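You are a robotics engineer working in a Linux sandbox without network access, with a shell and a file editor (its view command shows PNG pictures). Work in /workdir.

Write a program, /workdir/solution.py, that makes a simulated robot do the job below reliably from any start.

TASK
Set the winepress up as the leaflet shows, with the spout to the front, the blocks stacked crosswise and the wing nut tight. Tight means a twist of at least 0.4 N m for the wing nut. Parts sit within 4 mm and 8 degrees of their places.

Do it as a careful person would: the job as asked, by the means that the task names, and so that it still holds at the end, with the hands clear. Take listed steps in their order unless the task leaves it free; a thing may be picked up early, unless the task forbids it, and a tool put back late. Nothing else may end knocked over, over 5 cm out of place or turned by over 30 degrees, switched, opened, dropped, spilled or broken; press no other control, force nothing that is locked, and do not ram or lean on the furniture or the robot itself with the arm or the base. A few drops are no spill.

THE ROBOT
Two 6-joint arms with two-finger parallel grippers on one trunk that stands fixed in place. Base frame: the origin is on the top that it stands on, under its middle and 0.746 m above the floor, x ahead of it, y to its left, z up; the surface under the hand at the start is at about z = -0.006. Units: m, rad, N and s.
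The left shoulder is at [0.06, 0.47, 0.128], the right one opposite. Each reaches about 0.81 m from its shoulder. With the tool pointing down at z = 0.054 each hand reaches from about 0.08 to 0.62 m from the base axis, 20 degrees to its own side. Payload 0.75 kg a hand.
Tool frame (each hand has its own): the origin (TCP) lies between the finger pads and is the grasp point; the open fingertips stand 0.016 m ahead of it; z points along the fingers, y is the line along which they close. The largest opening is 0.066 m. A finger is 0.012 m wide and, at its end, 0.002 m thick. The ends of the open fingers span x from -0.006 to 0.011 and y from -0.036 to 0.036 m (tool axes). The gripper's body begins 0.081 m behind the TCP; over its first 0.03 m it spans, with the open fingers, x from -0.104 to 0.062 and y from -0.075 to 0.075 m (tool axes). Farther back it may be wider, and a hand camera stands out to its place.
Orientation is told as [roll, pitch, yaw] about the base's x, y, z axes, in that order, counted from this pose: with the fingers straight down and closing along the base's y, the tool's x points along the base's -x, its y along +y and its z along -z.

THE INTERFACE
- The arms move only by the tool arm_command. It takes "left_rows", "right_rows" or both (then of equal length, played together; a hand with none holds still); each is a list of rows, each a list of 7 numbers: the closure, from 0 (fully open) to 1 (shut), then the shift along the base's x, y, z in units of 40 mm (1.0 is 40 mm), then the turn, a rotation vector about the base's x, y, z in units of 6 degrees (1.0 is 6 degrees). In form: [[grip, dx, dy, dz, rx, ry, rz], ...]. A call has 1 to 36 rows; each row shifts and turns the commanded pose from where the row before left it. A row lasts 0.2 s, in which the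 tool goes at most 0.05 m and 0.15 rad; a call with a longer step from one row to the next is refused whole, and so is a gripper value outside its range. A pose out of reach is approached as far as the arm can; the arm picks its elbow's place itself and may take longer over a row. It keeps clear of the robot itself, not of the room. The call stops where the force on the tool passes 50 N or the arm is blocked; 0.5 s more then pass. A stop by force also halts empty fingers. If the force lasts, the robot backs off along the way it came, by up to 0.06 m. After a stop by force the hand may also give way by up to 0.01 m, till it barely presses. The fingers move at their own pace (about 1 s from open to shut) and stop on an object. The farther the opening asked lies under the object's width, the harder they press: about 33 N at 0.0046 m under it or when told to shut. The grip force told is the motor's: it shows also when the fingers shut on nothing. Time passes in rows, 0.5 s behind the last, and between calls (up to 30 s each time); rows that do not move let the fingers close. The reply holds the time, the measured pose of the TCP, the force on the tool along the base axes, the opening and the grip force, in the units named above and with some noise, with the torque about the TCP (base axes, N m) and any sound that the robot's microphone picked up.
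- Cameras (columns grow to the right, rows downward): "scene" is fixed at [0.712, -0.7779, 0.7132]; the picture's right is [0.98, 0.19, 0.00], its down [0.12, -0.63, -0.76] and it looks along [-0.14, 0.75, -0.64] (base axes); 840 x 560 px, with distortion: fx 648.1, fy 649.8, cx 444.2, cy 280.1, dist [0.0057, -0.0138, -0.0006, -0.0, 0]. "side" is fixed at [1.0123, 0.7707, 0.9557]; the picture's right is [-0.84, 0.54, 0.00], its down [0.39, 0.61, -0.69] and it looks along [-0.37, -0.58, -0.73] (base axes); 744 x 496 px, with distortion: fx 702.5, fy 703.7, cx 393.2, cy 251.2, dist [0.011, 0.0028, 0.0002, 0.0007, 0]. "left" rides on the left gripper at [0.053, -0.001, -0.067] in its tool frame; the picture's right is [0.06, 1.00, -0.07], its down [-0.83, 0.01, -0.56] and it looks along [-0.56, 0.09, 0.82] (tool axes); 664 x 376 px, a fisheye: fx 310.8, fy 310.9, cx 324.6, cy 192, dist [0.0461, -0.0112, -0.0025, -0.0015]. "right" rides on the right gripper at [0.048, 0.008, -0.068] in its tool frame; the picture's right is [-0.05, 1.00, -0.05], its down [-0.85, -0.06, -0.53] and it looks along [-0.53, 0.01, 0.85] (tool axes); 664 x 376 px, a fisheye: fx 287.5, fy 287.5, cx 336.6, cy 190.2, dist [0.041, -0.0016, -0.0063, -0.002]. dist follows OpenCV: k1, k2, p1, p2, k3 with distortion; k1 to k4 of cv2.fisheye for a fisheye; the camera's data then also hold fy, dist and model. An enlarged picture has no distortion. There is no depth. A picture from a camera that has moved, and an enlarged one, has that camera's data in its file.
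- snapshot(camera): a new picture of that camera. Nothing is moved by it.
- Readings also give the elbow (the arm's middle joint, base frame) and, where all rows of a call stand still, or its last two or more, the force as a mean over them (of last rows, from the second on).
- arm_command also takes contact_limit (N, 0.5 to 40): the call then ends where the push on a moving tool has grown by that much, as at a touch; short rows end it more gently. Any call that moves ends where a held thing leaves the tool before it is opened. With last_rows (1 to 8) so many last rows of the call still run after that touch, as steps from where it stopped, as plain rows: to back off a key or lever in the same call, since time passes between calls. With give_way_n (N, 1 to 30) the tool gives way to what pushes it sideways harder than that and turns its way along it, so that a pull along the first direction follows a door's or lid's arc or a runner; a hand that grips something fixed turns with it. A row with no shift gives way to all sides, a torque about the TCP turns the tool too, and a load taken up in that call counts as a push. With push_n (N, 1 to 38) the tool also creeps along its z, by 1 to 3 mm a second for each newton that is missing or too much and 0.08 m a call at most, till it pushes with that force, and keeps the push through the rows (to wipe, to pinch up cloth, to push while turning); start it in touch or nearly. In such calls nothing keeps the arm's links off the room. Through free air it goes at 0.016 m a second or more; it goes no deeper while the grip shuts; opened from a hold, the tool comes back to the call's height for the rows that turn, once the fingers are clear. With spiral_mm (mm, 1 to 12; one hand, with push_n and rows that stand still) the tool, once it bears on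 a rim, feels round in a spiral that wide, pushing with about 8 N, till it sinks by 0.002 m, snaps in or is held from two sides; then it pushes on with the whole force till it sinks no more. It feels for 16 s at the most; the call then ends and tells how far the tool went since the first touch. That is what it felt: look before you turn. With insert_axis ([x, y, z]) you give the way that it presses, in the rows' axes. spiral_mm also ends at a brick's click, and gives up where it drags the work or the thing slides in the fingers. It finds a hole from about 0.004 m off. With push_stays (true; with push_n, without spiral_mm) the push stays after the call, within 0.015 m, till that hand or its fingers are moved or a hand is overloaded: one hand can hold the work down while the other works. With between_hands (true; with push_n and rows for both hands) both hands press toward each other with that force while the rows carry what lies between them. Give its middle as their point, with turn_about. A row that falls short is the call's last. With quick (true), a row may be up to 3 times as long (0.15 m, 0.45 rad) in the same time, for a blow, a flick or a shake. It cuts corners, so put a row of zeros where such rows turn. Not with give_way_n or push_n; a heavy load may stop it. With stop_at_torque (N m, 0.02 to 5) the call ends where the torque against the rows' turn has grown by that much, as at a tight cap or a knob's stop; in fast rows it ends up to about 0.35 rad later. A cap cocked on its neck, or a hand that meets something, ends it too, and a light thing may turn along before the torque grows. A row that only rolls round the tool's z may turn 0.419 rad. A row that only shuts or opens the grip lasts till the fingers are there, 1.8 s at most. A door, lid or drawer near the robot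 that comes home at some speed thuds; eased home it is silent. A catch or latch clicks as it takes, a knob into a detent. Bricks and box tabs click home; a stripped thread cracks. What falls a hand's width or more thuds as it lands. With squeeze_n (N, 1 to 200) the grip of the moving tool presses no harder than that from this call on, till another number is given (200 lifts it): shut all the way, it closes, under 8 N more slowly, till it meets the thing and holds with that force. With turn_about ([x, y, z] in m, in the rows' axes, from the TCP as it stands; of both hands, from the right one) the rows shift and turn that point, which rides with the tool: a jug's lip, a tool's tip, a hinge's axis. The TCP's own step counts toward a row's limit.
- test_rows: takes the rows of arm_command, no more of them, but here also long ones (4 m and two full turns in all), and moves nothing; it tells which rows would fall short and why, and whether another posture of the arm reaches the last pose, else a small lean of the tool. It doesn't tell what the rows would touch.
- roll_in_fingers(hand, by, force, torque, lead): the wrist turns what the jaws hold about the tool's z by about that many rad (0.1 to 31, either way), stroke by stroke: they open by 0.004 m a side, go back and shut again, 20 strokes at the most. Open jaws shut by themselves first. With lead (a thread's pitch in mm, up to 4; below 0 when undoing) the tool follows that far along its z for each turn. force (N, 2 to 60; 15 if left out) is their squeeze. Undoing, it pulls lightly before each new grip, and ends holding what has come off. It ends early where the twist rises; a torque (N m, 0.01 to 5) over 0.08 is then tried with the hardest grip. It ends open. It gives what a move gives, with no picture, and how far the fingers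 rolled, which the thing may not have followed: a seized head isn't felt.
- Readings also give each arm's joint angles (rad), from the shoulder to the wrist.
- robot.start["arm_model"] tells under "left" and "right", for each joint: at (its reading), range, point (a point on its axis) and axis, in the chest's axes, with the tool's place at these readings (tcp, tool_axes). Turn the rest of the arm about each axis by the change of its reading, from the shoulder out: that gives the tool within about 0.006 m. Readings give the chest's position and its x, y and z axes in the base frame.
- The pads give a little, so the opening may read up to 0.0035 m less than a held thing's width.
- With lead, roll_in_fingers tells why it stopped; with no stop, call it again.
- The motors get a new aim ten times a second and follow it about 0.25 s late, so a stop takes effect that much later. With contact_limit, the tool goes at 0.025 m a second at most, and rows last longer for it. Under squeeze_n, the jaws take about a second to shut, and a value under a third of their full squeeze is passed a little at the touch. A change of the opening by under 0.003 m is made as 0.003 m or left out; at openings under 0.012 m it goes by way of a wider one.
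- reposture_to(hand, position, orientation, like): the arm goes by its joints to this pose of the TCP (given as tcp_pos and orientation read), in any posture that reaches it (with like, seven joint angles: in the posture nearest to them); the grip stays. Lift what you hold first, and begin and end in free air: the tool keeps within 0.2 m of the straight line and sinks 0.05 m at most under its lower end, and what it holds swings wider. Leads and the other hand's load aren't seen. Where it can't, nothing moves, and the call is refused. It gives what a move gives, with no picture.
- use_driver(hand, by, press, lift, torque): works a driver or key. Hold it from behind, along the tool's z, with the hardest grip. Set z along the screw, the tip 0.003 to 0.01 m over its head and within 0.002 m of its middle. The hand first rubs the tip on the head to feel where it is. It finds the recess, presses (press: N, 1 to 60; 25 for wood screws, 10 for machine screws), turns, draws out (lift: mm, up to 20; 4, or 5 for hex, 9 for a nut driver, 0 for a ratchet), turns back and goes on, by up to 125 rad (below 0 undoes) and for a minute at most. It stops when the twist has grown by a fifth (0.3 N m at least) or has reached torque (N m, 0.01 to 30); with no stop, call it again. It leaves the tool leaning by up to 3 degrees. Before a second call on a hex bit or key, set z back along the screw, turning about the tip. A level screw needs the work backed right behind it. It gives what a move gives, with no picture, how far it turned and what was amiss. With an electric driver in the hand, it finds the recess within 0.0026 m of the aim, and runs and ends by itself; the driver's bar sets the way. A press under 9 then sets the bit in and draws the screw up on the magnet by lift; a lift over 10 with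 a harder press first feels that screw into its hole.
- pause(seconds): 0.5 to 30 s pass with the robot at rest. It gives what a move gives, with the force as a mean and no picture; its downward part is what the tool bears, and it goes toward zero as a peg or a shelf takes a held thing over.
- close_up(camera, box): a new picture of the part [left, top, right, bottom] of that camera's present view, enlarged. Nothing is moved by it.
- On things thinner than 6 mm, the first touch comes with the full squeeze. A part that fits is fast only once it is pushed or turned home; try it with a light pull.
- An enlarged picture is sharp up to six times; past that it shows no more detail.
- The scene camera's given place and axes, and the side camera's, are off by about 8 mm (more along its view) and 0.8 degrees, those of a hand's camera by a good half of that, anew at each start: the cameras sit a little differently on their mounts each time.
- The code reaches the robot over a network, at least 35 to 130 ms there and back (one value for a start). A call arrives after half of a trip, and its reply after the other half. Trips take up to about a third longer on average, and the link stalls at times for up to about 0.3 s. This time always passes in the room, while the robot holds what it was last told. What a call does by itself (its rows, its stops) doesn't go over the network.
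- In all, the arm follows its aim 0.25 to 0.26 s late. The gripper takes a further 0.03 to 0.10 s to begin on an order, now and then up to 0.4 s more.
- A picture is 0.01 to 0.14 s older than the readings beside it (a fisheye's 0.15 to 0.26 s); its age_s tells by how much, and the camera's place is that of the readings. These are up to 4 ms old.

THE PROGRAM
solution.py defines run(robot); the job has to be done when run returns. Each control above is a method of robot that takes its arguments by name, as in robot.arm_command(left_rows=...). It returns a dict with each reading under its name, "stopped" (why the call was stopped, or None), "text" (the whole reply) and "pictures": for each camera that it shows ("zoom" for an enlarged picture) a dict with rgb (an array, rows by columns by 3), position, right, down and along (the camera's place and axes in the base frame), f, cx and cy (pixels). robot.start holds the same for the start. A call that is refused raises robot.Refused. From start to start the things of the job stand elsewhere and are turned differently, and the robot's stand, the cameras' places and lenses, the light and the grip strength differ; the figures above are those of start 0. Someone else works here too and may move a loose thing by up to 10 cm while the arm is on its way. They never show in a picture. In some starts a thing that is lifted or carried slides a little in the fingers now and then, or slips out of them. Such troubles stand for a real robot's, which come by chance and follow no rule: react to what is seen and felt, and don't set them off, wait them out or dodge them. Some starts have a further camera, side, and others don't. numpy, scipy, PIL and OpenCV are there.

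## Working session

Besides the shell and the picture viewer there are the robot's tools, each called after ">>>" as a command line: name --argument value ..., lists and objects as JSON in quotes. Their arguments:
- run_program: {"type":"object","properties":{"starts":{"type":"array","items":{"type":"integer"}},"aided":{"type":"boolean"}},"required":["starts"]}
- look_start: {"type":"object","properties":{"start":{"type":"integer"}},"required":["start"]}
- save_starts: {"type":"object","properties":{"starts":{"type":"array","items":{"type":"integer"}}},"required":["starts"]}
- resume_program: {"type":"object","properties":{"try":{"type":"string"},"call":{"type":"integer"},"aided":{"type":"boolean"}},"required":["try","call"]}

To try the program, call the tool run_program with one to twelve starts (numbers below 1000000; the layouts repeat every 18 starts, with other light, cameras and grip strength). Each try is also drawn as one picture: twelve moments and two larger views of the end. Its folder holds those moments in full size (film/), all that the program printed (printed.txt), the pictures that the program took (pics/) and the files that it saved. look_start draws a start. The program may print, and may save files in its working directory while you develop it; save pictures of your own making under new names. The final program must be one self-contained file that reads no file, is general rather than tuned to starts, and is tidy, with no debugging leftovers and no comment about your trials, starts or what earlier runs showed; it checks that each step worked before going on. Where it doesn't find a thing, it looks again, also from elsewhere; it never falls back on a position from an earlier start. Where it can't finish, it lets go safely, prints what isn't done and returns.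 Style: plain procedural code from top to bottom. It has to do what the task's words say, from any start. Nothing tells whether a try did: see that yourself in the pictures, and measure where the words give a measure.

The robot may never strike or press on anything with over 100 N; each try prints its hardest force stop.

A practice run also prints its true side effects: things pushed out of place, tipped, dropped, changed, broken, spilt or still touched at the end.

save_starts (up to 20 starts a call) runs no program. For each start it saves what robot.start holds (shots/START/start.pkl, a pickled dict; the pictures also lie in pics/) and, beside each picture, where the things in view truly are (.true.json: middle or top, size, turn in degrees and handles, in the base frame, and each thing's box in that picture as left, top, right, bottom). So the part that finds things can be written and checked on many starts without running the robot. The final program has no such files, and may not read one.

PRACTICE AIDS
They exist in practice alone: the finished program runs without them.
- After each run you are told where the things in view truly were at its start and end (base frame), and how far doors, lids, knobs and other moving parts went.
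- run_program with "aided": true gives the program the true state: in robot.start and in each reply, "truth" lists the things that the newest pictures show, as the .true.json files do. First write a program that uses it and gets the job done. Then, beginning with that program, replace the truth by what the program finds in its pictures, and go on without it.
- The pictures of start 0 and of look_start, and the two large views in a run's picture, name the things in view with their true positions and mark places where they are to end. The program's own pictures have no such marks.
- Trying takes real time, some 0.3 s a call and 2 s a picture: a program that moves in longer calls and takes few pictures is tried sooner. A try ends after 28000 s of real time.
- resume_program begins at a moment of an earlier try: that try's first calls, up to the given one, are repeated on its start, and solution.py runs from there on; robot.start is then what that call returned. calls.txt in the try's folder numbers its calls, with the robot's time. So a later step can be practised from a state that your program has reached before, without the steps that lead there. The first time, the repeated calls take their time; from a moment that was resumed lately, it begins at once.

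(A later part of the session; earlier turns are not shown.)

```bash
cd /workdir
python3 - <<'E'
exec(open('dev/ed.py').read())
redef('tighten','''
def tighten():
    """Twists the nut by its hub until the whole press begins to turn along, and checks the torque that this takes."""
    for _ in range(4):
        pivot = frame(place("nut")[:3, 3])
        motions = pivot @ about(Z, -5 * DEG * np.arange(14)) @ inverse(pivot)
        hand, grip, run = easiest_grip("nut", motions)
        stand_by(other(hand), motions[:run] @ place("nut") @ grip)
        grasp("nut", hand, grip)
        path, before, twists = joints_for(hand, motions[:run] @ tool(hand)), heading(place("stand")), []
        for last, joints in zip(path, path[1:]):
            drive(hand, np.linspace(last, joints, 3)[1:])
            twists.append(twist_on(hand, (joints - last) / (5 * DEG)))
            loosen(stack(), [0.001, 0.001, 0, 0.003, 0.003, 0.04])
            look(other(hand))
            if wrapped(before - heading(place("stand"))) > 4 * DEG:
                break
        release(hand, "nut")
        follow_nut(5 * DEG * len(twists), other(hand), "scene")
        if wrapped(before - heading(place("stand"))) > 3 * DEG and max(twists[-3:]) > 1.5 * TIGHT:
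            return
    raise Trouble("the nut does not take the torque that makes it tight")
''')
sub("WING_LEAD = 17 * DEG","WING_LEAD = 17 * DEG\nTIGHT = 0.4")
E
python3 dev/trace.py 017_start6 60 390 | cut -c1-170; ./lg 017_start6 60 390 'SITS|PICK|let_go'
```

```text
60 pan(-0.5,1.1,197 y-0)
63 pan(0.5,1.8,157 y1 t1)
66 pan(-0.5,1.1,118 y-0)
69 pan(-0.5,1.1,78 y-0)
72 pan(0.7,1.8,38 y-0)
78 pan(-0.7,0.1,35 y-0)
96 bas(-0.7,-0.4,233 y1 t2)
101 bas(-0.5,0.5,221 y-0 t1)
105 bas(0.7,1.3,200 y-0)
108 bas(0.0,2.5,161 y-0)
111 bas(-0.2,1.5,122 y-0)
114 bas(-0.5,0.5,84 y-0 t1)
117 bas(0.5,0.3,43 y-0 t1)
123 pan(1.0,-1.4,35 y-0) bas(2.0,-2.1,38 y-0)
139 moo2(-11.6,-0.9,131 y180 t2)
143 moo2(2.0,-0.2,121 y180)
147 bas(1.2,-0.9,38 y-0) moo2(1.3,1.0,105 y180)
150 moo2(0.3,1.2,96 y180)
156 moo2(0.1,0.3,95 y180)
170 moo0(5.0,16.4,140 y1 t1)
177 moo0(-1.0,0.8,123 y-0)
181 moo0(-0.8,1.8,101 y-0)
184 moo0(-0.1,0.5,97 y-0)
190 moo0(0.7,-0.7,95 y-0)
207 blo2+(-0.0,27.2,153 y180 t1)
215 blo2+(-0.2,22.1,132 y180)
219 blo2+(1.9,22.6,125 y180 t1)
225 blo2+(-0.2,22.1,125 y179)
240 blo2-(-1.2,-31.2,152 y180 t1)
248 blo2-(0.8,-19.4,132 y179 t1)
253 blo2-(0.0,-22.3,133 y180)
257 blo2-(0.3,-21.3,128 y180)
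263 blo2-(0.3,-21.3,125 y179)
279 blo-1+(27.7,-2.4,173 y-91 t1)
283 blo-1+(21.1,0.3,152 y-90)
287 blo-1+(22.3,1.0,146 y-90)
293 blo-1+(21.8,-0.9,145 y-90)
326 blo1-(-29.3,0.5,171 y91 t2)
333 blo1-(-21.1,0.5,154 y90)
337 blo1-(-21.3,-0.4,150 y90 t1)
343 blo1-(-24.2,0.3,145 y90)
359 pla(-1.9,-1.2,233 y-106 t2)
366 pla(0.7,1.3,219 y-105)
370 pla(-0.2,1.5,201 y-105)
373 pla(0.7,1.3,165 y-105)
c74 let_go
c80 SITS True pan [0.9 -1.0 -0.1 0.0 -0.0 0.1] | pan true [-0.7 0.1 34.6] y-0 t0 err [-0.4 -0.7 -0.9] y0 t0
c83 PICK basket left at [435.0 272.6 7.8] grip [-0.0 51.1 67.6] tilt 45 wall 239
c119 let_go
c125 SITS True basket [1.7 1.5 0.2 0.0 -0.0 0.1] | basket true [2.0 -2.1 38.3] y-0 t0 err [-0.9 0.2 -0.3] y0 t0
c128 PICK m 1 right at [414.3 -362.1 3.9] grip [24.9 -11.0 21.4] tilt 45 wall 367
c152 let_go
c158 SITS True m 1 [0.2 -0.3 -0.0 -0.3 -0.1 0.0 ] | m 1 true [0.1 0.3 94.6] y180 t0 err [-0.3 -0.4 0.1] y0 t0
c158 PICK m 2 right at [574.5 -339.4 7.5] grip [24.9 11.0 21.4] tilt 52 wall 453
c186 let_go
c192 SITS True m 1 [0.2 -0.4 -0.1 -0.5 -0.0 -0.1] | m 1 true [0.1 0.3 94.6] y180 t0 err [-0.4 -0.4 0.2] y-0 t0
c192 SITS True m 2 [1.1 0.2 0.2 -0.4 -0.1 -0.4] | m 2 true [0.7 -0.7 94.6] y-0 t0 err [-0.7 -0.6 0.1] y-0 t0
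c195 PICK b 2 left at [547.6 250.7 7.7] grip [-21.9 -0.0 11.5] tilt 27 wall 561
c221 let_go
c227 SITS True b 2 [-0.1 -0.5 -0.0 0.2 -0.8 -0.3] | b 2 true [-0.2 22.1 124.6] y179 t0 err [-0.2 0.2 -0.1] y1 t1
c227 PICK b 3 left at [573.1 326.2 7.8] grip [-21.9 -0.0 11.5] tilt 52 wall 643
c259 let_go
c265 SITS True b 2 [0.1 -0.4 0.0 0.2 -0.8 -0.4] | b 2 true [-0.2 22.1 124.6] y179 t0 err [-0.2 -0.0 -0.0 ] y1 t1
c265 SITS True b 3 [0.2 -0.0 0.1 0.1 -0.5 -0.4] | b 3 true [0.3 -21.3 124.6] y179 t0 err [-0.4 -0.7 0.1] y1 t1
c265 PICK b 4 left at [573.1 382.6 7.6] grip [-21.9 0.0 11.5] tilt 52 wall 730
c289 let_go
c295 SITS True b 4 [1.2 -0.3 0.0 -0.1 -0.1 -0.0 ] | b 4 true [21.8 -0.9 144.6] y-90 t0 err [-0.4 -0.2 -0.1] y-0 t0
c295 PICK b 1 left at [591.3 207.3 7.7] grip [-21.9 -0.0 11.5] tilt 45 wall 801
c311 PICK b 1 right at [352.1 -1.0 260.2] grip [21.9 0.0 11.5] tilt 52 wall 849
c339 let_go
c345 SITS True b 4 [1.1 -0.4 0.0 -0.6 -0.2 -0.1] | b 4 true [21.8 -0.9 144.6] y-90 t0 err [-0.5 -0.1 -0.1] y-0 t1
c345 SITS True b 1 [0.9 -2.3 0.0 -0.6 -0.2 -0.2] | b 1 true [-24.2 0.3 144.6] y90 t0 err [-0.0 -0.6 -0.1] y-0 t1
c348 PICK plate left at [465.9 422.2 7.9] grip [-0.0 0.0 17.9] tilt 45 wall 944
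c375 let_go
c381 SITS True plate [-0.8 0.2 -0.2 0.0 0.0 -0.3] | plate true [0.7 1.3 164.1] y-105 t0 err [-0.4 -0.6 0.1] y-0 t0
```

```bash
cd /workdir && python3 - <<'E'
exec(open('dev/off.py').read())
np.set_printoptions(precision=1)
for run in ('017_start6','017_start12','017_start15'):
    D=drives(run); R={c:r for c,kw,r,h in rows(run)}
    for i,d in enumerate(D):
        if 'let_go' in d['by'] and 'put_on' in d['by'] and 'glide' not in d['by']:
            h=d['h']; a,b=D[i-2],D[i-1]; P=lambda q:apply(links(h,q)[2],PAD); rot=about(Z,-b['q'][0])[:3,:3]*1e3
            tgt=P(b['path'][-1]); op=np.array(R[d['c']+1][h+'_tcp_pos'])-np.array(R[d['c']][h+'_tcp_pos'])
            print(run[4:],d['c'],h[0],b['held'],'before',rot@(P(a['q'])-tgt),'down',rot@(P(b['q'])-tgt),'relax',rot@(P(d['q'])-P(b['q'])),'open',rot@op)
E
```

```text
start6 75 r pan before [-1.1  0.9  5.2] down [ 0.1 -1.3  1.2] relax [0. 0. 0.] open [0.9 0.  1.1]
start6 120 l basket before [-0.5 -0.2  6.3] down [0.1 2.  1.6] relax [-0.1  0.1  0. ] open [-0.5  0.6 -0.5]
start6 153 r moon 1 before [-0.4  0.8  2.3] down [-0.5  0.3  1.5] relax [-0.1 -0.2 -0.1] open [0. 0. 0.]
start6 187 r moon 2 before [-0.1 -0.2  2.7] down [ 0.6 -1.   3.4] relax [-0.3 -0.1 -0.8] open [0.5 0.6 0.1]
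start6 222 l block 2 before [-1.3  0.5  1.5] down [-0.9  0.3  1.3] relax [ 1.  -0.4  0.6] open [0.1 0.2 0.1]
start6 260 l block 3 before [0.2 0.4 4.1] down [-0.1  0.1  1.9] relax [-0.  -0.  -0.2] open [-0.1  0.1 -0.1]
start6 290 l block 4 before [-0.4 -1.   2.2] down [0.8 0.5 1.2] relax [ 0.   0.1 -0. ] open [ 0.1 -0.4 -1.5]
start6 340 r block 1 before [ 0.1 -0.6  5.9] down [-1.3 -1.4  1.4] relax [-0.5 -0.2 -0.1] open [ 0.  -0.1  0. ]
start6 376 l plate before [-1.   0.   2.1] down [-0.5  0.1  1. ] relax [ 0. -0.  0.] open [ 0.  -0.5  0.3]
start6 443 r nut before [-0.5  0.   5.4] down [-0.1  0.4  0.1] relax [-0.  0. -0.] open [-0.4  0.  -0.5]
start12 72 r pan before [-1.3 -0.1  1.7] down [ 0.5 -0.2  2. ] relax [0. 0. 0.] open [ 0.2 -0.4  0.3]
start12 143 l basket before [-1.3  0.1  4.8] down [-0.1 -0.6  1. ] relax [ 0.2 -0.1  0.2] open [1.3 1.1 2.4]
start12 199 l moon 1 before [-0.7  0.3  1. ] down [-0.3  0.2  1.6] relax [-0.   0.  -0.1] open [0. 0. 0.]
start12 252 l moon 2 before [-0.9 -0.8  2.8] down [-0.1 -0.1  0.9] relax [-0.1  0.1 -0. ] open [ 0.1 -0.1  0.2]
start12 301 r block 1 before [ 1.1 -0.5  4.6] down [-0.8  0.9  1.7] relax [0. 0. 0.] open [-0.4  0.2 -0.2]
start12 351 r block 2 before [0.8 0.2 5. ] down [0.2 0.1 1.1] relax [ 0.1 -0.1 -0.1] open [0. 0. 0.]
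start15 97 l pan before [-0.8  0.6  2.1] down [0.7 0.5 1. ] relax [0. 0. 0.] open [-0.3 -0.3 -0.9]
start15 137 l basket before [-0.8 -0.9  6.3] down [-0.  -0.7  1.4] relax [0. 0. 0.] open [ 0.1 -0.3  0.2]
start15 192 l moon 1 before [-0.1  0.8  5.2] down [ 1.  -0.1  0.9] relax [-0.  0. -0.] open [ 0.  -0.1 -0.3]
start15 254 l moon 2 before [-0.8 -0.1  5.6] down [0.1 0.3 2.1] relax [0. 0. 0.] open [0.2 0.5 0.2]
start15 294 l block 3 before [-0.9 -0.3  3.8] down [ 0.2 -0.5  1.3] relax [0. 0. 0.] open [-0.   0.2 -0.1]
start15 323 l block 2 before [ 0.3 -0.4  4.9] down [-0.2 -0.9  1.1] relax [0. 0. 0.] open [0. 0. 0.]
start15 351 l block 4 before [ 0.7 -0.1  3.2] down [ 1.2 -0.8  1.6] relax [0. 0. 0.] open [-0.3 -0.3 -1.5]
start15 404 l block 1 before [-0.5  0.2  4.5] down [0.3 0.1 1.3] relax [0.1 0.1 0.1] open [0.  0.3 0.3]
start15 439 l plate before [-1.4  0.2  1.1] down [-0.3  1.   1. ] relax [ 0. -0.  0.] open [ 0.  -0.3  0. ]
```

```bash
cd /workdir && python3 dev/show.py raw cols=3 w=560 017_start12 2 4 6 8 9 013_start8 2 4 6 8 9 013_start13 2 9
```

```text
(no output)
```

View /workdir/tmp/a.png

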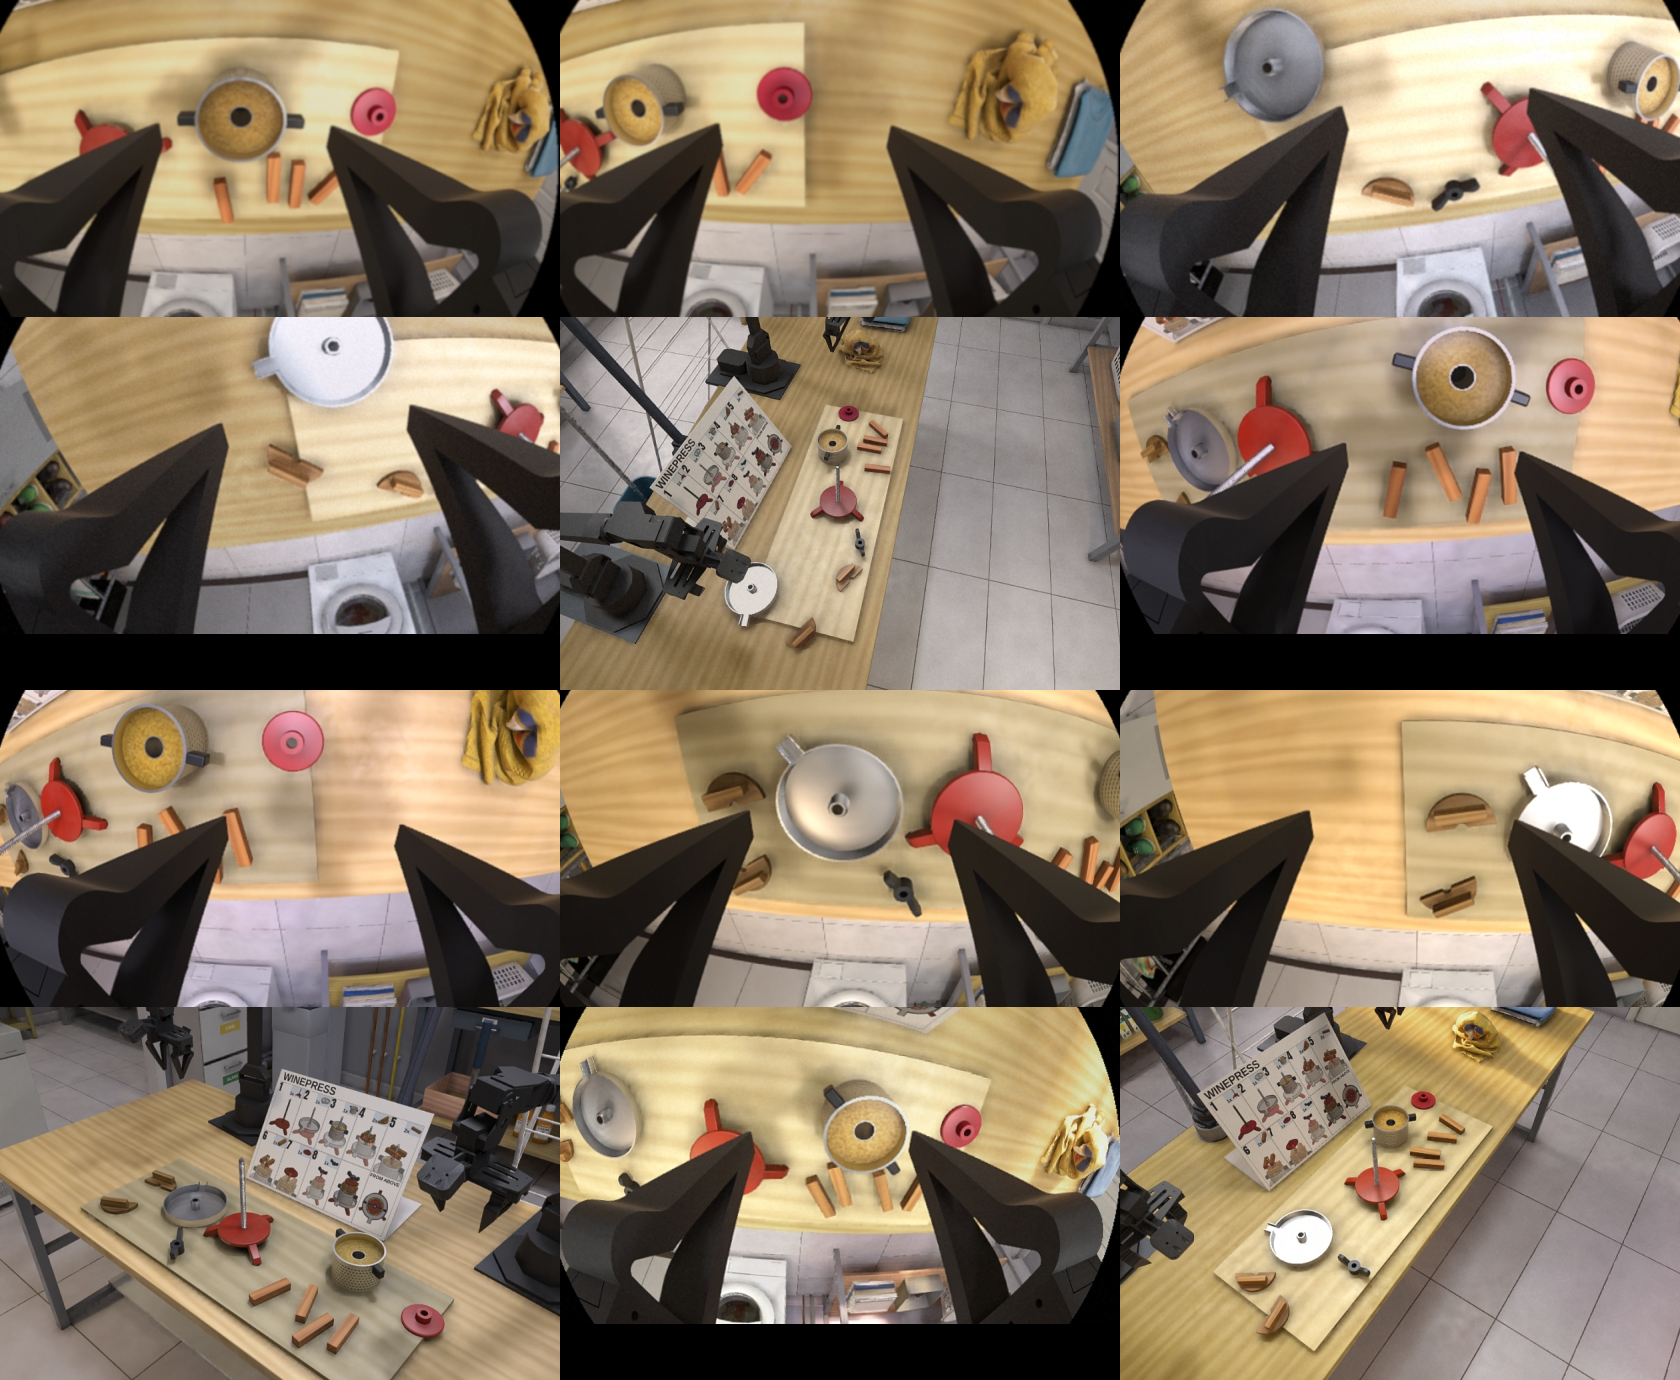

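```bash
cd /workdir && cat > tmp/x3.py <<'E'
def run(robot):
    pickle.dump({k:v for k,v in robot.start.items()},open('start.pkl','wb'))
    robot=Spy(robot); begin(robot)
    T,s=true_poses(TRUTH[0])
    for k in ('board','leaflet','stand'): assume(k,T[k][0],[.006]*3+[.001,.001,.02])
    for hand in HANDS:
        for across in (.17,.42):
            travel(hand,frame((0.39, np.sign(SHOULDER[hand][1]) * across, 0.28)) @ pointing(0, 4 * DEG)); picture(hand)
    picture('scene')
    for y in (-.3,0,.3): picture('scene',np.array([.5,y,.02]),.22)
    c=place('stand')[:3,3]
    for hand in HANDS:
        travel(hand,frame(c + 0.29 * Z) @ about(Z, bearing(hand, c)) @ frame(-.22 * X) @ pointing(0, 32 * DEG)); picture(hand); picture(hand,c+.03*Z,.1)
    picture('scene',c+.03*Z,.1)
E
python3 build.py dev/tools.py dev/hooks.py tmp/x3.py
```

```text
(no output)
```

>>> run_program --starts '[0,1,2,3,4,5,6,7,8,9,10,11]' --aided true

```text
start 0: the program ran to its end; ended at 23 s after 19 calls; force stops 0; side effects: none; picture: runs/021_start0/film.png
truly, at the start (base frame, m): winepress stand middle [0.538, -0.009, 0.104], turned 5.0 degrees; juice pan middle [0.444, -0.222, 0.018], turned 35.0 degrees; pulp basket middle [0.449, 0.2, 0.04], turned -92.0 degrees; half moon board middle [0.401, -0.367, 0.019], turned 171.0 degrees; half moon board middle [0.49, -0.36, 0.019], turned 34.0 degrees; press block middle [0.582, 0.139, 0.014], turned 179.0 degrees; press block middle [0.57, 0.207, 0.014], turned -11.0 degrees; press block middle [0.596, 0.249, 0.014], turned -4.0 degrees; press block middle [0.591, 0.343, 0.014], turned 160.0 degrees; pressure plate middle [0.563, 0.424, 0.012], turned 142.0 degrees; wing nut middle [0.608, -0.147, 0.021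], turned -43.0 degrees; yellow t-shirt middle [0.456, 0.736, 0.026], its own corners (two of the hem, then the upper outer ends) [[0.535, 0.738, -0.005], [0.462, 0.732, -0.005], [0.41, 0.836, -0.005], [0.508, 0.657, -0.005]], the middle of its top edge [0.373, 0.761, -0.001], 21% lying open; winepress leaflet middle [0.221, 0.088, 0.126], turned 84.0 degrees; winepress work board middle [0.508, -0.005, -0.001], turned 88.0 degrees
truly, at the end (base frame, m): winepress stand middle [0.538, -0.009, 0.104], turned 5.0 degrees; juice pan middle [0.444, -0.222, 0.018], turned 35.0 degrees; pulp basket middle [0.449, 0.2, 0.04], turned -92.0 degrees; half moon board middle [0.401, -0.367, 0.019], turned 171.0 degrees; half moon board middle [0.49, -0.36, 0.019], turned 34.0 degrees; press block middle [0.582, 0.139, 0.014], turned 179.0 degrees; press block middle [0.57, 0.207, 0.014], turned -11.0 degrees; press block middle [0.596, 0.249, 0.014], turned -4.0 degrees; press block middle [0.591, 0.343, 0.014], turned 160.0 degrees; pressure plate middle [0.563, 0.424, 0.012], turned 142.0 degrees; wing nut middle [0.608, -0.147, 0.021], turned -43.0 degrees; winepress leaflet middle [0.221, 0.088, 0.126], turned 84.0 degrees; winepress work board middle [0.508, -0.005, -0.001], turned 88.0 degrees

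start 1: the program ran to its end; ended at 20 s after 19 calls; force stops 0; side effects: none; picture: runs/021_start1/film.png
truly, at the start (base frame, m): winepress stand middle [0.458, 0.004, 0.111], turned 95.0 degrees; juice pan middle [0.473, -0.166, 0.023], turned -61.0 degrees; pulp basket middle [0.432, 0.199, 0.046], turned -62.0 degrees; half moon board middle [0.451, -0.407, 0.019], turned -4.0 degrees; half moon board middle [0.533, -0.329, 0.024], turned 44.0 degrees; press block middle [0.576, 0.19, 0.02], turned -166.0 degrees; press block middle [0.548, 0.223, 0.02], turned 14.0 degrees; press block middle [0.538, 0.297, 0.02], turned 13.0 degrees; press block middle [0.555, 0.365, 0.02], turned 23.0 degrees; pressure plate middle [0.379, 0.353, 0.021], turned 72.0 degrees; wing nut middle [0.6, -0.121, 0.026], turned 135.0 degrees; winepress leaflet middle [0.21, -0.077, 0.132], turned 98.0 degrees; winepress work board middle [0.505, 0.026, 0.005], turned 93.0 degrees
truly, at the end (base frame, m): winepress stand middle [0.458, 0.004, 0.111], turned 95.0 degrees; juice pan middle [0.473, -0.166, 0.023], turned -61.0 degrees; pulp basket middle [0.432, 0.199, 0.046], turned -62.0 degrees; half moon board middle [0.451, -0.407, 0.019], turned -4.0 degrees; half moon board middle [0.533, -0.329, 0.024], turned 44.0 degrees; press block middle [0.576, 0.19, 0.02], turned -166.0 degrees; press block middle [0.548, 0.223, 0.02], turned 14.0 degrees; press block middle [0.538, 0.297, 0.02], turned 13.0 degrees; press block middle [0.555, 0.365, 0.02], turned 23.0 degrees; pressure plate middle [0.379, 0.353, 0.021], turned 72.0 degrees; wing nut middle [0.6, -0.121, 0.026], turned 135.0 degrees; winepress leaflet middle [0.21, -0.077, 0.132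], turned 98.0 degrees; winepress work board middle [0.505, 0.026, 0.005], turned 93.0 degrees

start 2: the program ran to its end; ended at 20 s after 19 calls; force stops 0; side effects: none; picture: runs/021_start2/film.png
truly, at the start (base frame, m): winepress stand middle [0.453, 0.081, 0.107], turned 110.0 degrees; juice pan middle [0.454, -0.16, 0.019], turned 143.0 degrees; pulp basket middle [0.424, 0.268, 0.041], turned -81.0 degrees; half moon board middle [0.49, -0.353, 0.018], turned 150.0 degrees; half moon board middle [0.622, -0.329, 0.02], turned 61.0 degrees; press block middle [0.552, 0.234, 0.015], turned -5.0 degrees; press block middle [0.583, 0.277, 0.015], turned -169.0 degrees; press block middle [0.579, 0.326, 0.015], turned -176.0 degrees; press block middle [0.546, 0.382, 0.015], turned -165.0 degrees; pressure plate middle [0.469, 0.506, 0.011], turned 156.0 degrees; wing nut middle [0.607, -0.092, 0.022], turned 97.0 degrees; winepress leaflet middle [0.202, 0.016, 0.127], turned 99.0 degrees; winepress work board middle [0.502, 0.067, 0.0], turned 92.0 degrees
truly, at the end (base frame, m): winepress stand middle [0.453, 0.081, 0.107], turned 110.0 degrees; juice pan middle [0.454, -0.16, 0.019], turned 143.0 degrees; pulp basket middle [0.424, 0.268, 0.041], turned -81.0 degrees; half moon board middle [0.49, -0.353, 0.018], turned 150.0 degrees; half moon board middle [0.622, -0.329, 0.02], turned 61.0 degrees; press block middle [0.552, 0.234, 0.015], turned -5.0 degrees; press block middle [0.583, 0.277, 0.015], turned -169.0 degrees; press block middle [0.579, 0.326, 0.015], turned -176.0 degrees; press block middle [0.546, 0.382, 0.015], turned -165.0 degrees; pressure plate middle [0.469, 0.506, 0.011], turned 156.0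 degrees; wing nut middle [0.607, -0.092, 0.022], turned 97.0 degrees; winepress leaflet middle [0.202, 0.016, 0.127], turned 99.0 degrees; winepress work board middle [0.502, 0.067, 0.0], turned 92.0 degrees

start 3: the program ran to its end; ended at 18 s after 19 calls; force stops 0; side effects: none; picture: runs/021_start3/film.png
truly, at the start (base frame, m): winepress stand middle [0.456, -0.024, 0.11], turned -3.0 degrees; juice pan middle [0.397, -0.271, 0.017], turned 124.0 degrees; pulp basket middle [0.433, 0.183, 0.04], turned -66.0 degrees; half moon board middle [0.317, -0.407, 0.017], turned -37.0 degrees; half moon board middle [0.555, -0.423, 0.017], turned -141.0 degrees; press block middle [0.544, 0.118, 0.013], turned 0.0 degrees; press block middle [0.554, 0.16, 0.013], turned 1.0 degrees; press block middle [0.545, 0.2, 0.013], turned -2.0 degrees; press block middle [0.549, 0.31, 0.013], turned -138.0 degrees; pressure plate middle [0.375, 0.388, 0.008], turned -144.0 degrees; wing nut middle [0.562, -0.216, 0.019], turned -34.0 degrees; winepress leaflet middle [0.171, -0.053, 0.123], turned 87.0 degrees; winepress work board middle [0.463, -0.048, -0.003], turned 88.0 degrees
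truly, at the end (base frame, m): winepress stand middle [0.456, -0.024, 0.11], turned -3.0 degrees; juice pan middle [0.397, -0.271, 0.017], turned 124.0 degrees; pulp basket middle [0.433, 0.183, 0.04], turned -66.0 degrees; half moon board middle [0.317, -0.407, 0.017], turned -37.0 degrees; half moon board middle [0.555, -0.423, 0.017], turned -141.0 degrees; press block middle [0.544, 0.118, 0.013], turned 0.0 degrees; press block middle [0.554, 0.16, 0.013], turned 1.0 degrees; press block middle [0.545, 0.2, 0.013], turned -2.0 degrees; press block middle [0.549, 0.31, 0.013], turned -138.0 degrees; pressure plate middle [0.375, 0.388, 0.008], turned -144.0 degrees; wing nut middle [0.562, -0.216, 0.019], turned -34.0 degrees; winepress leaflet middle [0.171, -0.053, 0.123], turned 87.0 degrees; winepress work board middle [0.463, -0.048, -0.003], turned 88.0 degrees

start 4: the program ran to its end; ended at 20 s after 19 calls; force stops 0; side effects: none; picture: runs/021_start4/film.png
truly, at the start (base frame, m): winepress stand middle [0.512, -0.009, 0.109], turned 88.0 degrees; juice pan middle [0.469, -0.185, 0.018], turned 134.0 degrees; pulp basket middle [0.423, 0.228, 0.041], turned 10.0 degrees; half moon board middle [0.456, -0.37, 0.019], turned 138.0 degrees; half moon board middle [0.587, -0.408, 0.008], turned 105.0 degrees; press block middle [0.583, 0.185, 0.015], turned -5.0 degrees; press block middle [0.584, 0.232, 0.015], turned 168.0 degrees; press block middle [0.574, 0.274, 0.015], turned 1.0 degrees; press block middle [0.557, 0.307, 0.015], turned 178.0 degrees; pressure plate middle [0.548, 0.434, 0.011], turned -133.0 degrees; wing nut middle [0.619, -0.199, 0.021], turned -78.0 degrees; winepress leaflet middle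 [0.191, 0.059, 0.126], turned 94.0 degrees; winepress work board middle [0.506, 0.014, -0.001], turned 91.0 degrees
truly, at the end (base frame, m): winepress stand middle [0.512, -0.009, 0.109], turned 88.0 degrees; juice pan middle [0.469, -0.185, 0.018], turned 134.0 degrees; pulp basket middle [0.423, 0.228, 0.041], turned 10.0 degrees; half moon board middle [0.456, -0.37, 0.019], turned 138.0 degrees; half moon board middle [0.587, -0.408, 0.008], turned 105.0 degrees; press block middle [0.583, 0.185, 0.015], turned -5.0 degrees; press block middle [0.584, 0.232, 0.015], turned 168.0 degrees; press block middle [0.574, 0.274, 0.015], turned 1.0 degrees; press block middle [0.557, 0.307, 0.015], turned 178.0 degrees; pressure plate middle [0.548, 0.434, 0.011], turned -133.0 degrees; wing nut middle [0.619, -0.199, 0.021], turned -78.0 degrees; winepress leaflet middle [0.191, 0.059, 0.126], turned 94.0 degrees; winepress work board middle [0.506, 0.014, -0.001], turned 91.0 degrees

start 5: the program ran to its end; ended at 20 s after 19 calls; force stops 0; side effects: none; picture: runs/021_start5/film.png
truly, at the start (base frame, m): winepress stand middle [0.437, 0.007, 0.112], turned 92.0 degrees; juice pan middle [0.443, -0.211, 0.022], turned -34.0 degrees; pulp basket middle [0.375, 0.232, 0.045], turned 124.0 degrees; half moon board middle [0.405, -0.383, 0.023], turned -157.0 degrees; half moon board middle [0.617, -0.29, 0.023], turned -171.0 degrees; press block middle [0.532, 0.137, 0.018], turned -169.0 degrees; press block middle [0.523, 0.215, 0.018], turned 1.0 degrees; press block middle [0.54, 0.28, 0.018], turned 169.0 degrees; press block middle [0.517, 0.335, 0.018], turned -22.0 degrees; pressure plate middle [0.374, 0.376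, 0.02], turned 38.0 degrees; wing nut middle [0.619, -0.133, 0.025], turned -81.0 degrees; winepress leaflet middle [0.195, -0.057, 0.13], turned 91.0 degrees; winepress work board middle [0.486, 0.003, 0.003], turned 96.0 degrees
truly, at the end (base frame, m): winepress stand middle [0.437, 0.007, 0.112], turned 92.0 degrees; juice pan middle [0.443, -0.211, 0.022], turned -34.0 degrees; pulp basket middle [0.375, 0.232, 0.045], turned 124.0 degrees; half moon board middle [0.405, -0.383, 0.023], turned -157.0 degrees; half moon board middle [0.617, -0.29, 0.023], turned -171.0 degrees; press block middle [0.532, 0.137, 0.018], turned -169.0 degrees; press block middle [0.523, 0.215, 0.018], turned 1.0 degrees; press block middle [0.54, 0.28, 0.018], turned 169.0 degrees; press block middle [0.517, 0.335, 0.018], turned -22.0 degrees; pressure plate middle [0.374, 0.376, 0.02], turned 38.0 degrees; wing nut middle [0.619, -0.133, 0.025], turned -81.0 degrees; winepress leaflet middle [0.195, -0.057, 0.13], turned 91.0 degrees; winepress work board middle [0.486, 0.003, 0.003], turned 96.0 degrees

start 6: the program ran to its end; ended at 18 s after 19 calls; force stops 0; side effects: none; picture: runs/021_start6/film.png
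truly, at the start (base frame, m): winepress stand middle [0.452, 0.033, 0.114], turned 104.0 degrees; juice pan middle [0.437, -0.166, 0.022], turned 8.0 degrees; pulp basket middle [0.435, 0.273, 0.045], turned -140.0 degrees; half moon board middle [0.438, -0.371, 0.018], turned -17.0 degrees; half moon board middle [0.593, -0.322, 0.023], turned 42.0 degrees; press block middle [0.592, 0.207, 0.018], turned 12.0 degrees; press block middle [0.548, 0.25, 0.018], turned 8.0 degrees; press block middle [0.573, 0.326, 0.018], turned 30.0 degrees; press block middle [0.573, 0.382, 0.018], turned 7.0 degrees; pressure plate middle [0.466, 0.421, 0.019], turned 150.0 degrees; wing nut middle [0.587, -0.068, 0.025], turned -174.0 degrees; winepress leaflet middle [0.193, 0.149, 0.129], turned 92.0 degrees; winepress work board middle [0.492, 0.053, 0.002], turned 90.0 degrees
truly, at the end (base frame, m): winepress stand middle [0.452, 0.033, 0.114], turned 104.0 degrees; juice pan middle [0.437, -0.166, 0.022], turned 8.0 degrees; pulp basket middle [0.435, 0.273, 0.045], turned -140.0 degrees; half moon board middle [0.438, -0.371, 0.018], turned -17.0 degrees; half moon board middle [0.593, -0.322, 0.023], turned 42.0 degrees; press block middle [0.592, 0.207, 0.018], turned 12.0 degrees; press block middle [0.548, 0.25, 0.018], turned 8.0 degrees; press block middle [0.573, 0.326, 0.018], turned 30.0 degrees; press block middle [0.573, 0.382, 0.018], turned 7.0 degrees; pressure plate middle [0.466, 0.421, 0.019], turned 150.0 degrees; wing nut middle [0.587, -0.068, 0.025], turned -174.0 degrees; winepress leaflet middle [0.193, 0.149, 0.129], turned 92.0 degrees; winepress work board middle [0.492, 0.053, 0.002], turned 90.0 degrees

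start 7: the program ran to its end; ended at 19 s after 19 calls; force stops 0; side effects: none; picture: runs/021_start7/film.png
truly, at the start (base frame, m): winepress stand middle [0.521, -0.056, 0.111], turned 172.0 degrees; juice pan middle [0.422, -0.236, 0.021], turned -108.0 degrees; pulp basket middle [0.405, 0.268, 0.044], turned -127.0 degrees; half moon board middle [0.607, -0.47, 0.017], turned 102.0 degrees; half moon board middle [0.429, -0.428, 0.022], turned -117.0 degrees; press block middle [0.566, 0.096, 0.017], turned -22.0 degrees; press block middle [0.589, 0.153, 0.017], turned 157.0 degrees; press block middle [0.577, 0.215, 0.017], turned -21.0 degrees; press block middle [0.594, 0.281, 0.017], turned 2.0 degrees; pressure plate middle [0.419, 0.398, 0.013], turned 98.0 degrees; wing nut middle [0.602, -0.252, 0.024], turned -169.0 degrees; winepress leaflet middle [0.206, -0.126, 0.129], turned 89.0 degrees; winepress work board middle [0.503, -0.041, 0.002], turned 87.0 degrees
truly, at the end (base frame, m): winepress stand middle [0.521, -0.056, 0.111], turned 172.0 degrees; juice pan middle [0.422, -0.236, 0.021], turned -108.0 degrees; pulp basket middle [0.405, 0.268, 0.044], turned -127.0 degrees; half moon board middle [0.607, -0.47, 0.017], turned 102.0 degrees; half moon board middle [0.429, -0.428, 0.022], turned -117.0 degrees; press block middle [0.566, 0.096, 0.017], turned -22.0 degrees; press block middle [0.589, 0.153, 0.017], turned 157.0 degrees; press block middle [0.577, 0.215, 0.017], turned -21.0 degrees; press block middle [0.594, 0.281, 0.017], turned 2.0 degrees; pressure plate middle [0.419, 0.398, 0.013], turned 98.0 degrees; wing nut middle [0.602, -0.252, 0.024], turned -169.0 degrees; winepress leaflet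 middle [0.206, -0.126, 0.129], turned 89.0 degrees; winepress work board middle [0.503, -0.041, 0.002], turned 87.0 degrees

start 8: the program ran to its end; ended at 23 s after 19 calls; force stops 0; side effects: none; picture: runs/021_start8/film.png
truly, at the start (base frame, m): winepress stand middle [0.452, -0.035, 0.11], turned 98.0 degrees; juice pan middle [0.475, -0.207, 0.019], turned -46.0 degrees; pulp basket middle [0.377, 0.213, 0.042], turned 76.0 degrees; half moon board middle [0.479, -0.347, 0.02], turned -164.0 degrees; half moon board middle [0.625, -0.33, 0.02], turned 36.0 degrees; press block middle [0.546, 0.136, 0.015], turned -10.0 degrees; press block middle [0.514, 0.206, 0.015], turned 27.0 degrees; press block middle [0.553, 0.259, 0.015], turned -4.0 degrees; press block middle [0.517, 0.3, 0.015], turned -167.0 degrees; pressure plate middle [0.381, 0.376, 0.017], turned -128.0 degrees; wing nut middle [0.604, -0.098, 0.022], turned -136.0 degrees; winepress leaflet middle [0.172, -0.042, 0.126], turned 98.0 degrees; winepress work board middle [0.484, -0.006, 0.0], turned 96.0 degrees
truly, at the end (base frame, m): winepress stand middle [0.452, -0.035, 0.11], turned 98.0 degrees; juice pan middle [0.475, -0.207, 0.019], turned -46.0 degrees; pulp basket middle [0.377, 0.213, 0.042], turned 76.0 degrees; half moon board middle [0.479, -0.347, 0.02], turned -164.0 degrees; half moon board middle [0.625, -0.33, 0.02], turned 36.0 degrees; press block middle [0.546, 0.136, 0.015], turned -10.0 degrees; press block middle [0.514, 0.206, 0.015], turned 27.0 degrees; press block middle [0.553, 0.259, 0.015], turned -4.0 degrees; press block middle [0.517, 0.3, 0.015], turned -167.0 degrees; pressure plate middle [0.381, 0.376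, 0.017], turned -128.0 degrees; wing nut middle [0.604, -0.098, 0.022], turned -136.0 degrees; winepress leaflet middle [0.172, -0.042, 0.126], turned 98.0 degrees; winepress work board middle [0.484, -0.006, 0.0], turned 96.0 degrees

start 9: the program ran to its end; ended at 20 s after 19 calls; force stops 0; side effects: none; picture: runs/021_start9/film.png
truly, at the start (base frame, m): winepress stand middle [0.451, -0.058, 0.112], turned 105.0 degrees; juice pan middle [0.463, -0.235, 0.022], turned -136.0 degrees; pulp basket middle [0.403, 0.158, 0.045], turned -93.0 degrees; half moon board middle [0.427, -0.408, 0.023], turned 55.0 degrees; half moon board middle [0.591, -0.281, 0.023], turned -162.0 degrees; press block middle [0.522, 0.101, 0.018], turned -38.0 degrees; press block middle [0.525, 0.174, 0.018], turned 8.0 degrees; press block middle [0.556, 0.221, 0.018], turned 158.0 degrees; press block middle [0.535, 0.292, 0.018], turned 142.0 degrees; pressure plate middle [0.319, 0.32, 0.019], turned 168.0 degrees; wing nut middle [0.596, -0.109, 0.025], turned -110.0 degrees; winepress leaflet middle [0.206, -0.112, 0.129], turned 90.0 degrees; winepress work board middle [0.49, -0.044, 0.002], turned 95.0 degrees
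truly, at the end (base frame, m): winepress stand middle [0.451, -0.058, 0.112], turned 105.0 degrees; juice pan middle [0.463, -0.235, 0.022], turned -136.0 degrees; pulp basket middle [0.403, 0.158, 0.045], turned -93.0 degrees; half moon board middle [0.427, -0.408, 0.023], turned 55.0 degrees; half moon board middle [0.591, -0.281, 0.023], turned -162.0 degrees; press block middle [0.522, 0.101, 0.018], turned -38.0 degrees; press block middle [0.525, 0.174, 0.018], turned 8.0 degrees; press block middle [0.556, 0.221, 0.018], turned 158.0 degrees; press block middle [0.535, 0.292, 0.018], turned 142.0 degrees; pressure plate middle [0.319, 0.32, 0.019], turned 168.0 degrees; wing nut middle [0.596, -0.109, 0.025], turned -110.0 degrees; winepress leaflet middle [0.206, -0.112, 0.129], turned 90.0 degrees; winepress work board middle [0.49, -0.044, 0.002], turned 95.0 degrees

start 10: the program ran to its end; ended at 19 s after 19 calls; force stops 0; side effects: none; picture: runs/021_start10/film.png
truly, at the start (base frame, m): winepress stand middle [0.474, 0.101, 0.114], turned 98.0 degrees; juice pan middle [0.472, -0.122, 0.022], turned -122.0 degrees; pulp basket middle [0.39, 0.351, 0.045], turned 92.0 degrees; half moon board middle [0.457, -0.329, 0.017], turned -67.0 degrees; half moon board middle [0.628, -0.275, 0.023], turned 23.0 degrees; press block middle [0.576, 0.265, 0.018], turned 4.0 degrees; press block middle [0.586, 0.321, 0.018], turned -147.0 degrees; press block middle [0.582, 0.366, 0.018], turned 25.0 degrees; press block middle [0.54, 0.43, 0.018], turned 46.0 degrees; pressure plate middle [0.577, 0.512, 0.019], turned 167.0 degrees; wing nut middle [0.632, -0.082, 0.025], turned -5.0 degrees; winepress leaflet middle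 [0.192, 0.053, 0.129], turned 88.0 degrees; winepress work board middle [0.513, 0.106, 0.002], turned 94.0 degrees
truly, at the end (base frame, m): winepress stand middle [0.474, 0.101, 0.114], turned 98.0 degrees; juice pan middle [0.472, -0.122, 0.022], turned -122.0 degrees; pulp basket middle [0.39, 0.351, 0.045], turned 92.0 degrees; half moon board middle [0.457, -0.329, 0.017], turned -67.0 degrees; half moon board middle [0.628, -0.275, 0.023], turned 23.0 degrees; press block middle [0.576, 0.265, 0.018], turned 4.0 degrees; press block middle [0.586, 0.321, 0.018], turned -147.0 degrees; press block middle [0.582, 0.366, 0.018], turned 25.0 degrees; press block middle [0.54, 0.43, 0.018], turned 46.0 degrees; pressure plate middle [0.577, 0.512, 0.019], turned 167.0 degrees; wing nut middle [0.632, -0.082, 0.025], turned -5.0 degrees; winepress leaflet middle [0.192, 0.053, 0.129], turned 88.0 degrees; winepress work board middle [0.513, 0.106, 0.002], turned 94.0 degrees

start 11: the program ran to its end; ended at 23 s after 19 calls; force stops 0; side effects: none; picture: runs/021_start11/film.png
truly, at the start (base frame, m): winepress stand middle [0.427, 0.027, 0.108], turned 75.0 degrees; juice pan middle [0.386, -0.165, 0.016], turned 160.0 degrees; pulp basket middle [0.409, 0.264, 0.039], turned 150.0 degrees; half moon board middle [0.415, -0.376, 0.015], turned -18.0 degrees; half moon board middle [0.59, -0.267, 0.017], turned 25.0 degrees; press block middle [0.549, 0.196, 0.012], turned 7.0 degrees; press block middle [0.54, 0.257, 0.012], turned -178.0 degrees; press block middle [0.572, 0.296, 0.012], turned 5.0 degrees; press block middle [0.536, 0.366, 0.012], turned 11.0 degrees; pressure plate middle [0.402, 0.426, 0.014],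 turned -92.0 degrees; wing nut middle [0.574, -0.066, 0.019], turned -174.0 degrees; winepress leaflet middle [0.186, -0.035, 0.123], turned 90.0 degrees; yellow t-shirt middle [0.39, 0.766, 0.022], its own corners (two of the hem, then the upper outer ends) [[0.469, 0.771, -0.008], [0.397, 0.762, -0.008], [0.34, 0.864, -0.008], [0.445, 0.689, -0.008]], the middle of its top edge [0.306, 0.788, -0.004], 21% lying open; winepress work board middle [0.481, 0.038, -0.003], turned 88.0 degrees
truly, at the end (base frame, m): winepress stand middle [0.427, 0.027, 0.108], turned 75.0 degrees; juice pan middle [0.386, -0.165, 0.016], turned 160.0 degrees; pulp basket middle [0.409, 0.264, 0.039], turned 150.0 degrees; half moon board middle [0.415, -0.376, 0.015], turned -18.0 degrees; half moon board middle [0.59, -0.267, 0.017], turned 25.0 degrees; press block middle [0.549, 0.196, 0.012], turned 7.0 degrees; press block middle [0.54, 0.257, 0.012], turned -178.0 degrees; press block middle [0.572, 0.296, 0.012], turned 5.0 degrees; press block middle [0.536, 0.366, 0.012], turned 11.0 degrees; pressure plate middle [0.402, 0.426, 0.014], turned -92.0 degrees; wing nut middle [0.574, -0.066, 0.019], turned -174.0 degrees; winepress leaflet middle [0.186, -0.035, 0.123], turned 90.0 degrees; winepress work board middle [0.481, 0.038, -0.003], turned 88.0 degrees
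```

```bash
cd /workdir
cat > src/g_search.py <<'E'
# ---------------------------------------------------------------- finding things

SEARCHED = np.array([[0.0, -0.7], [0.8, 0.7]])
SEARCHES = {"board": (0.008, 180, 2), "leaflet": (0.008, 360, 3), "stand": (0.003, 120, 12), "basket": (0.003, 180, 12), "pan": (0.003, 360, 10),
            "plate": (0.0025, 1, 1), "nut": (0.002, 180, 10), "moon": (0.0025, 360, 10), "block": (0.0025, 180, 6)}
SURE_MATCH = 0.42


def seen_from_above(view, height, cell):
    """A picture's edge directions as they would lie on a level plane at this height, over the searched area."""
    y, x = np.meshgrid(*[np.arange(*SEARCHED[:, axis], cell) for axis in (1, 0)], indexing="ij")
    points = apply(inverse(place(eye(view["camera"]))), np.dstack([x, y, np.full(x.shape, height)]))
    pixels = project(view, points)
    inside = (in_picture(view, pixels) & (points[..., 2] > 0.02)).astype(np.uint8)
    smooth = cv2.GaussianBlur(view["rgb"], (0, 0), 0.3 * cell * view["f"] / np.median(norm(points[::9, ::9])))
    directions = prepared({"rgb": sample(smooth, pixels)}, None)["directions"] * cv2.erode(inside, np.ones((5, 5)))[..., None]
    return cv2.GaussianBlur(directions, (0, 0), 0.7)


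def candidates(view, name):
    """The upright poses at which the top edges of a thing agree best with a picture, with their scores."""
    model, (cell, period, stride) = SHAPES[kind(name)], SEARCHES[kind(name)]
    ground = place("board")[2, 3] if known(["board"]) else 0.0
    on_top = model["sharp"] & (np.abs(model["along"][:, 2]) < 0.5) & (np.maximum(model["face_a"][:, 2], model["face_b"][:, 2]) > 0.8)
    points, along = model["points"][on_top] * factors(name), model["along"][on_top]
    layers, reach = np.round(points[:, 2] / (4 * cell)), int(norm(points[:, :2]).max() / cell) + 2
    fields = {layer: cv2.split(seen_from_above(view, ground + points[layers == layer, 2].mean(), cell)) for layer in np.unique(layers)}
    turns, scores = about(Z, np.arange(0, period, stride) * DEG), []
    for turned in turns:
        cells = np.round(apply(turned, points)[:, 1::-1] / cell).astype(int) + reach
        wanted, score = doubled(unit(np.cross(apply(turned, along), Z))) / len(points), 0
        for layer, channels in fields.items():
            template = np.zeros((2 * reach + 1, 2 * reach + 1, 2), np.float32)
            np.add.at(template, tuple(cells[layers == layer].T), wanted[layers == layer])
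            score += sum(cv2.filter2D(field, -1, part, borderType=cv2.BORDER_CONSTANT) for field, part in zip(channels, cv2.split(template)))
        scores.append(score)
    best, which = np.max(scores, 0), np.argmax(scores, 0)
    rows, columns = np.nonzero((best == cv2.dilate(best, np.ones((5, 5)))) & (best > 0.03))
    found = [(best[row, column], frame([*(SEARCHED[0] + cell * np.array([column, row])), ground]) @ turns[which[row, column]])
             for row, column in zip(rows, columns)]
    return sorted(found, key=lambda candidate: -candidate[0])[:10]


E
cat > tmp/t1.py <<'E'
exec(open('/workdir/dev/off.py').read())
cv2.setNumThreads(1)
def load(run,calls):
    V=[]; seen=[]
    for c in calls:
        v=restore(run,c); v['reply']=state['reply']; V.append(v)
        seen+=[t for t in state['truth'] if not any(norm(np.subtract(t['centre'],u['centre']))<.004 for u in seen)]
    return V,*true_poses(seen)
for n in sys.argv[1:]:
    V,T,s=load('021_start'+n,[9]); v=V[0]; state['belief']['scene']=camera_pose(v)
    for k in THINGS: state['belief'].pop(k,None)
    out=[]
    for k in SEARCHES:
        t=time.time(); C=candidates(v,k); mid=skin(k).mean(0); names=[m for m in T if kind(m)==k]; per=SEARCHES[k][1]*DEG
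        def hit(p): return any(norm((apply(p,mid)-apply(T[m][0],mid))[:2])<(.05 if k in('board','leaflet') else .04) and abs(wrapped(heading(p)-heading(T[m][0]),per))<.2 for m in names)
        out.append(f"{k}({time.time()-t:.1f}s) "+' '.join(f"{c*100:.0f}{'*'*hit(p)}" for c,p in C[:len(names)+2]))
    print(n,' | '.join(out),flush=True)
E
python3 tmp/t1.py 0 1 2 3 4 5 > tmp/o1 & python3 tmp/t1.py 6 7 8 9 10 11 > tmp/o2; wait; cat tmp/o1 tmp/o2
```

```text
Traceback (most recent call last):
  File "/workdir/tmp/t1.py", line 10, in <module>
    V,T,s=load('021_start'+n,[9]); v=V[0]; state['belief']['scene']=camera_pose(v)
                                                                    ~~~~~~~~~~~^^^
  File "/workdir/dev/sol.py", line 275, in camera_pose
    axes = np.array([picture["right"], picture["down"], picture["along"]]).T
           ~~~~~~~~^^^^^^^^^^^^^^^^^^^^^^^^^^^^^^^^^^^^^^^^^^^^^^^^^^^^^^^
ValueError: setting an array element with a sequence. The requested array has an inhomogeneous shape after 1 dimensions. The detected shape was (3,) + inhomogeneous part.
Traceback (most recent call last):
  File "/workdir/tmp/t1.py", line 10, in <module>
    V,T,s=load('021_start'+n,[9]); v=V[0]; state['belief']['scene']=camera_pose(v)
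                                                                    ~~~~~~~~~~~^^^
  File "/workdir/dev/sol.py", line 275, in camera_pose
    axes = np.array([picture["right"], picture["down"], picture["along"]]).T
           ~~~~~~~~^^^^^^^^^^^^^^^^^^^^^^^^^^^^^^^^^^^^^^^^^^^^^^^^^^^^^^^
ValueError: setting an array element with a sequence. The requested array has an inhomogeneous shape after 1 dimensions. The detected shape was (3,) + inhomogeneous part.
```

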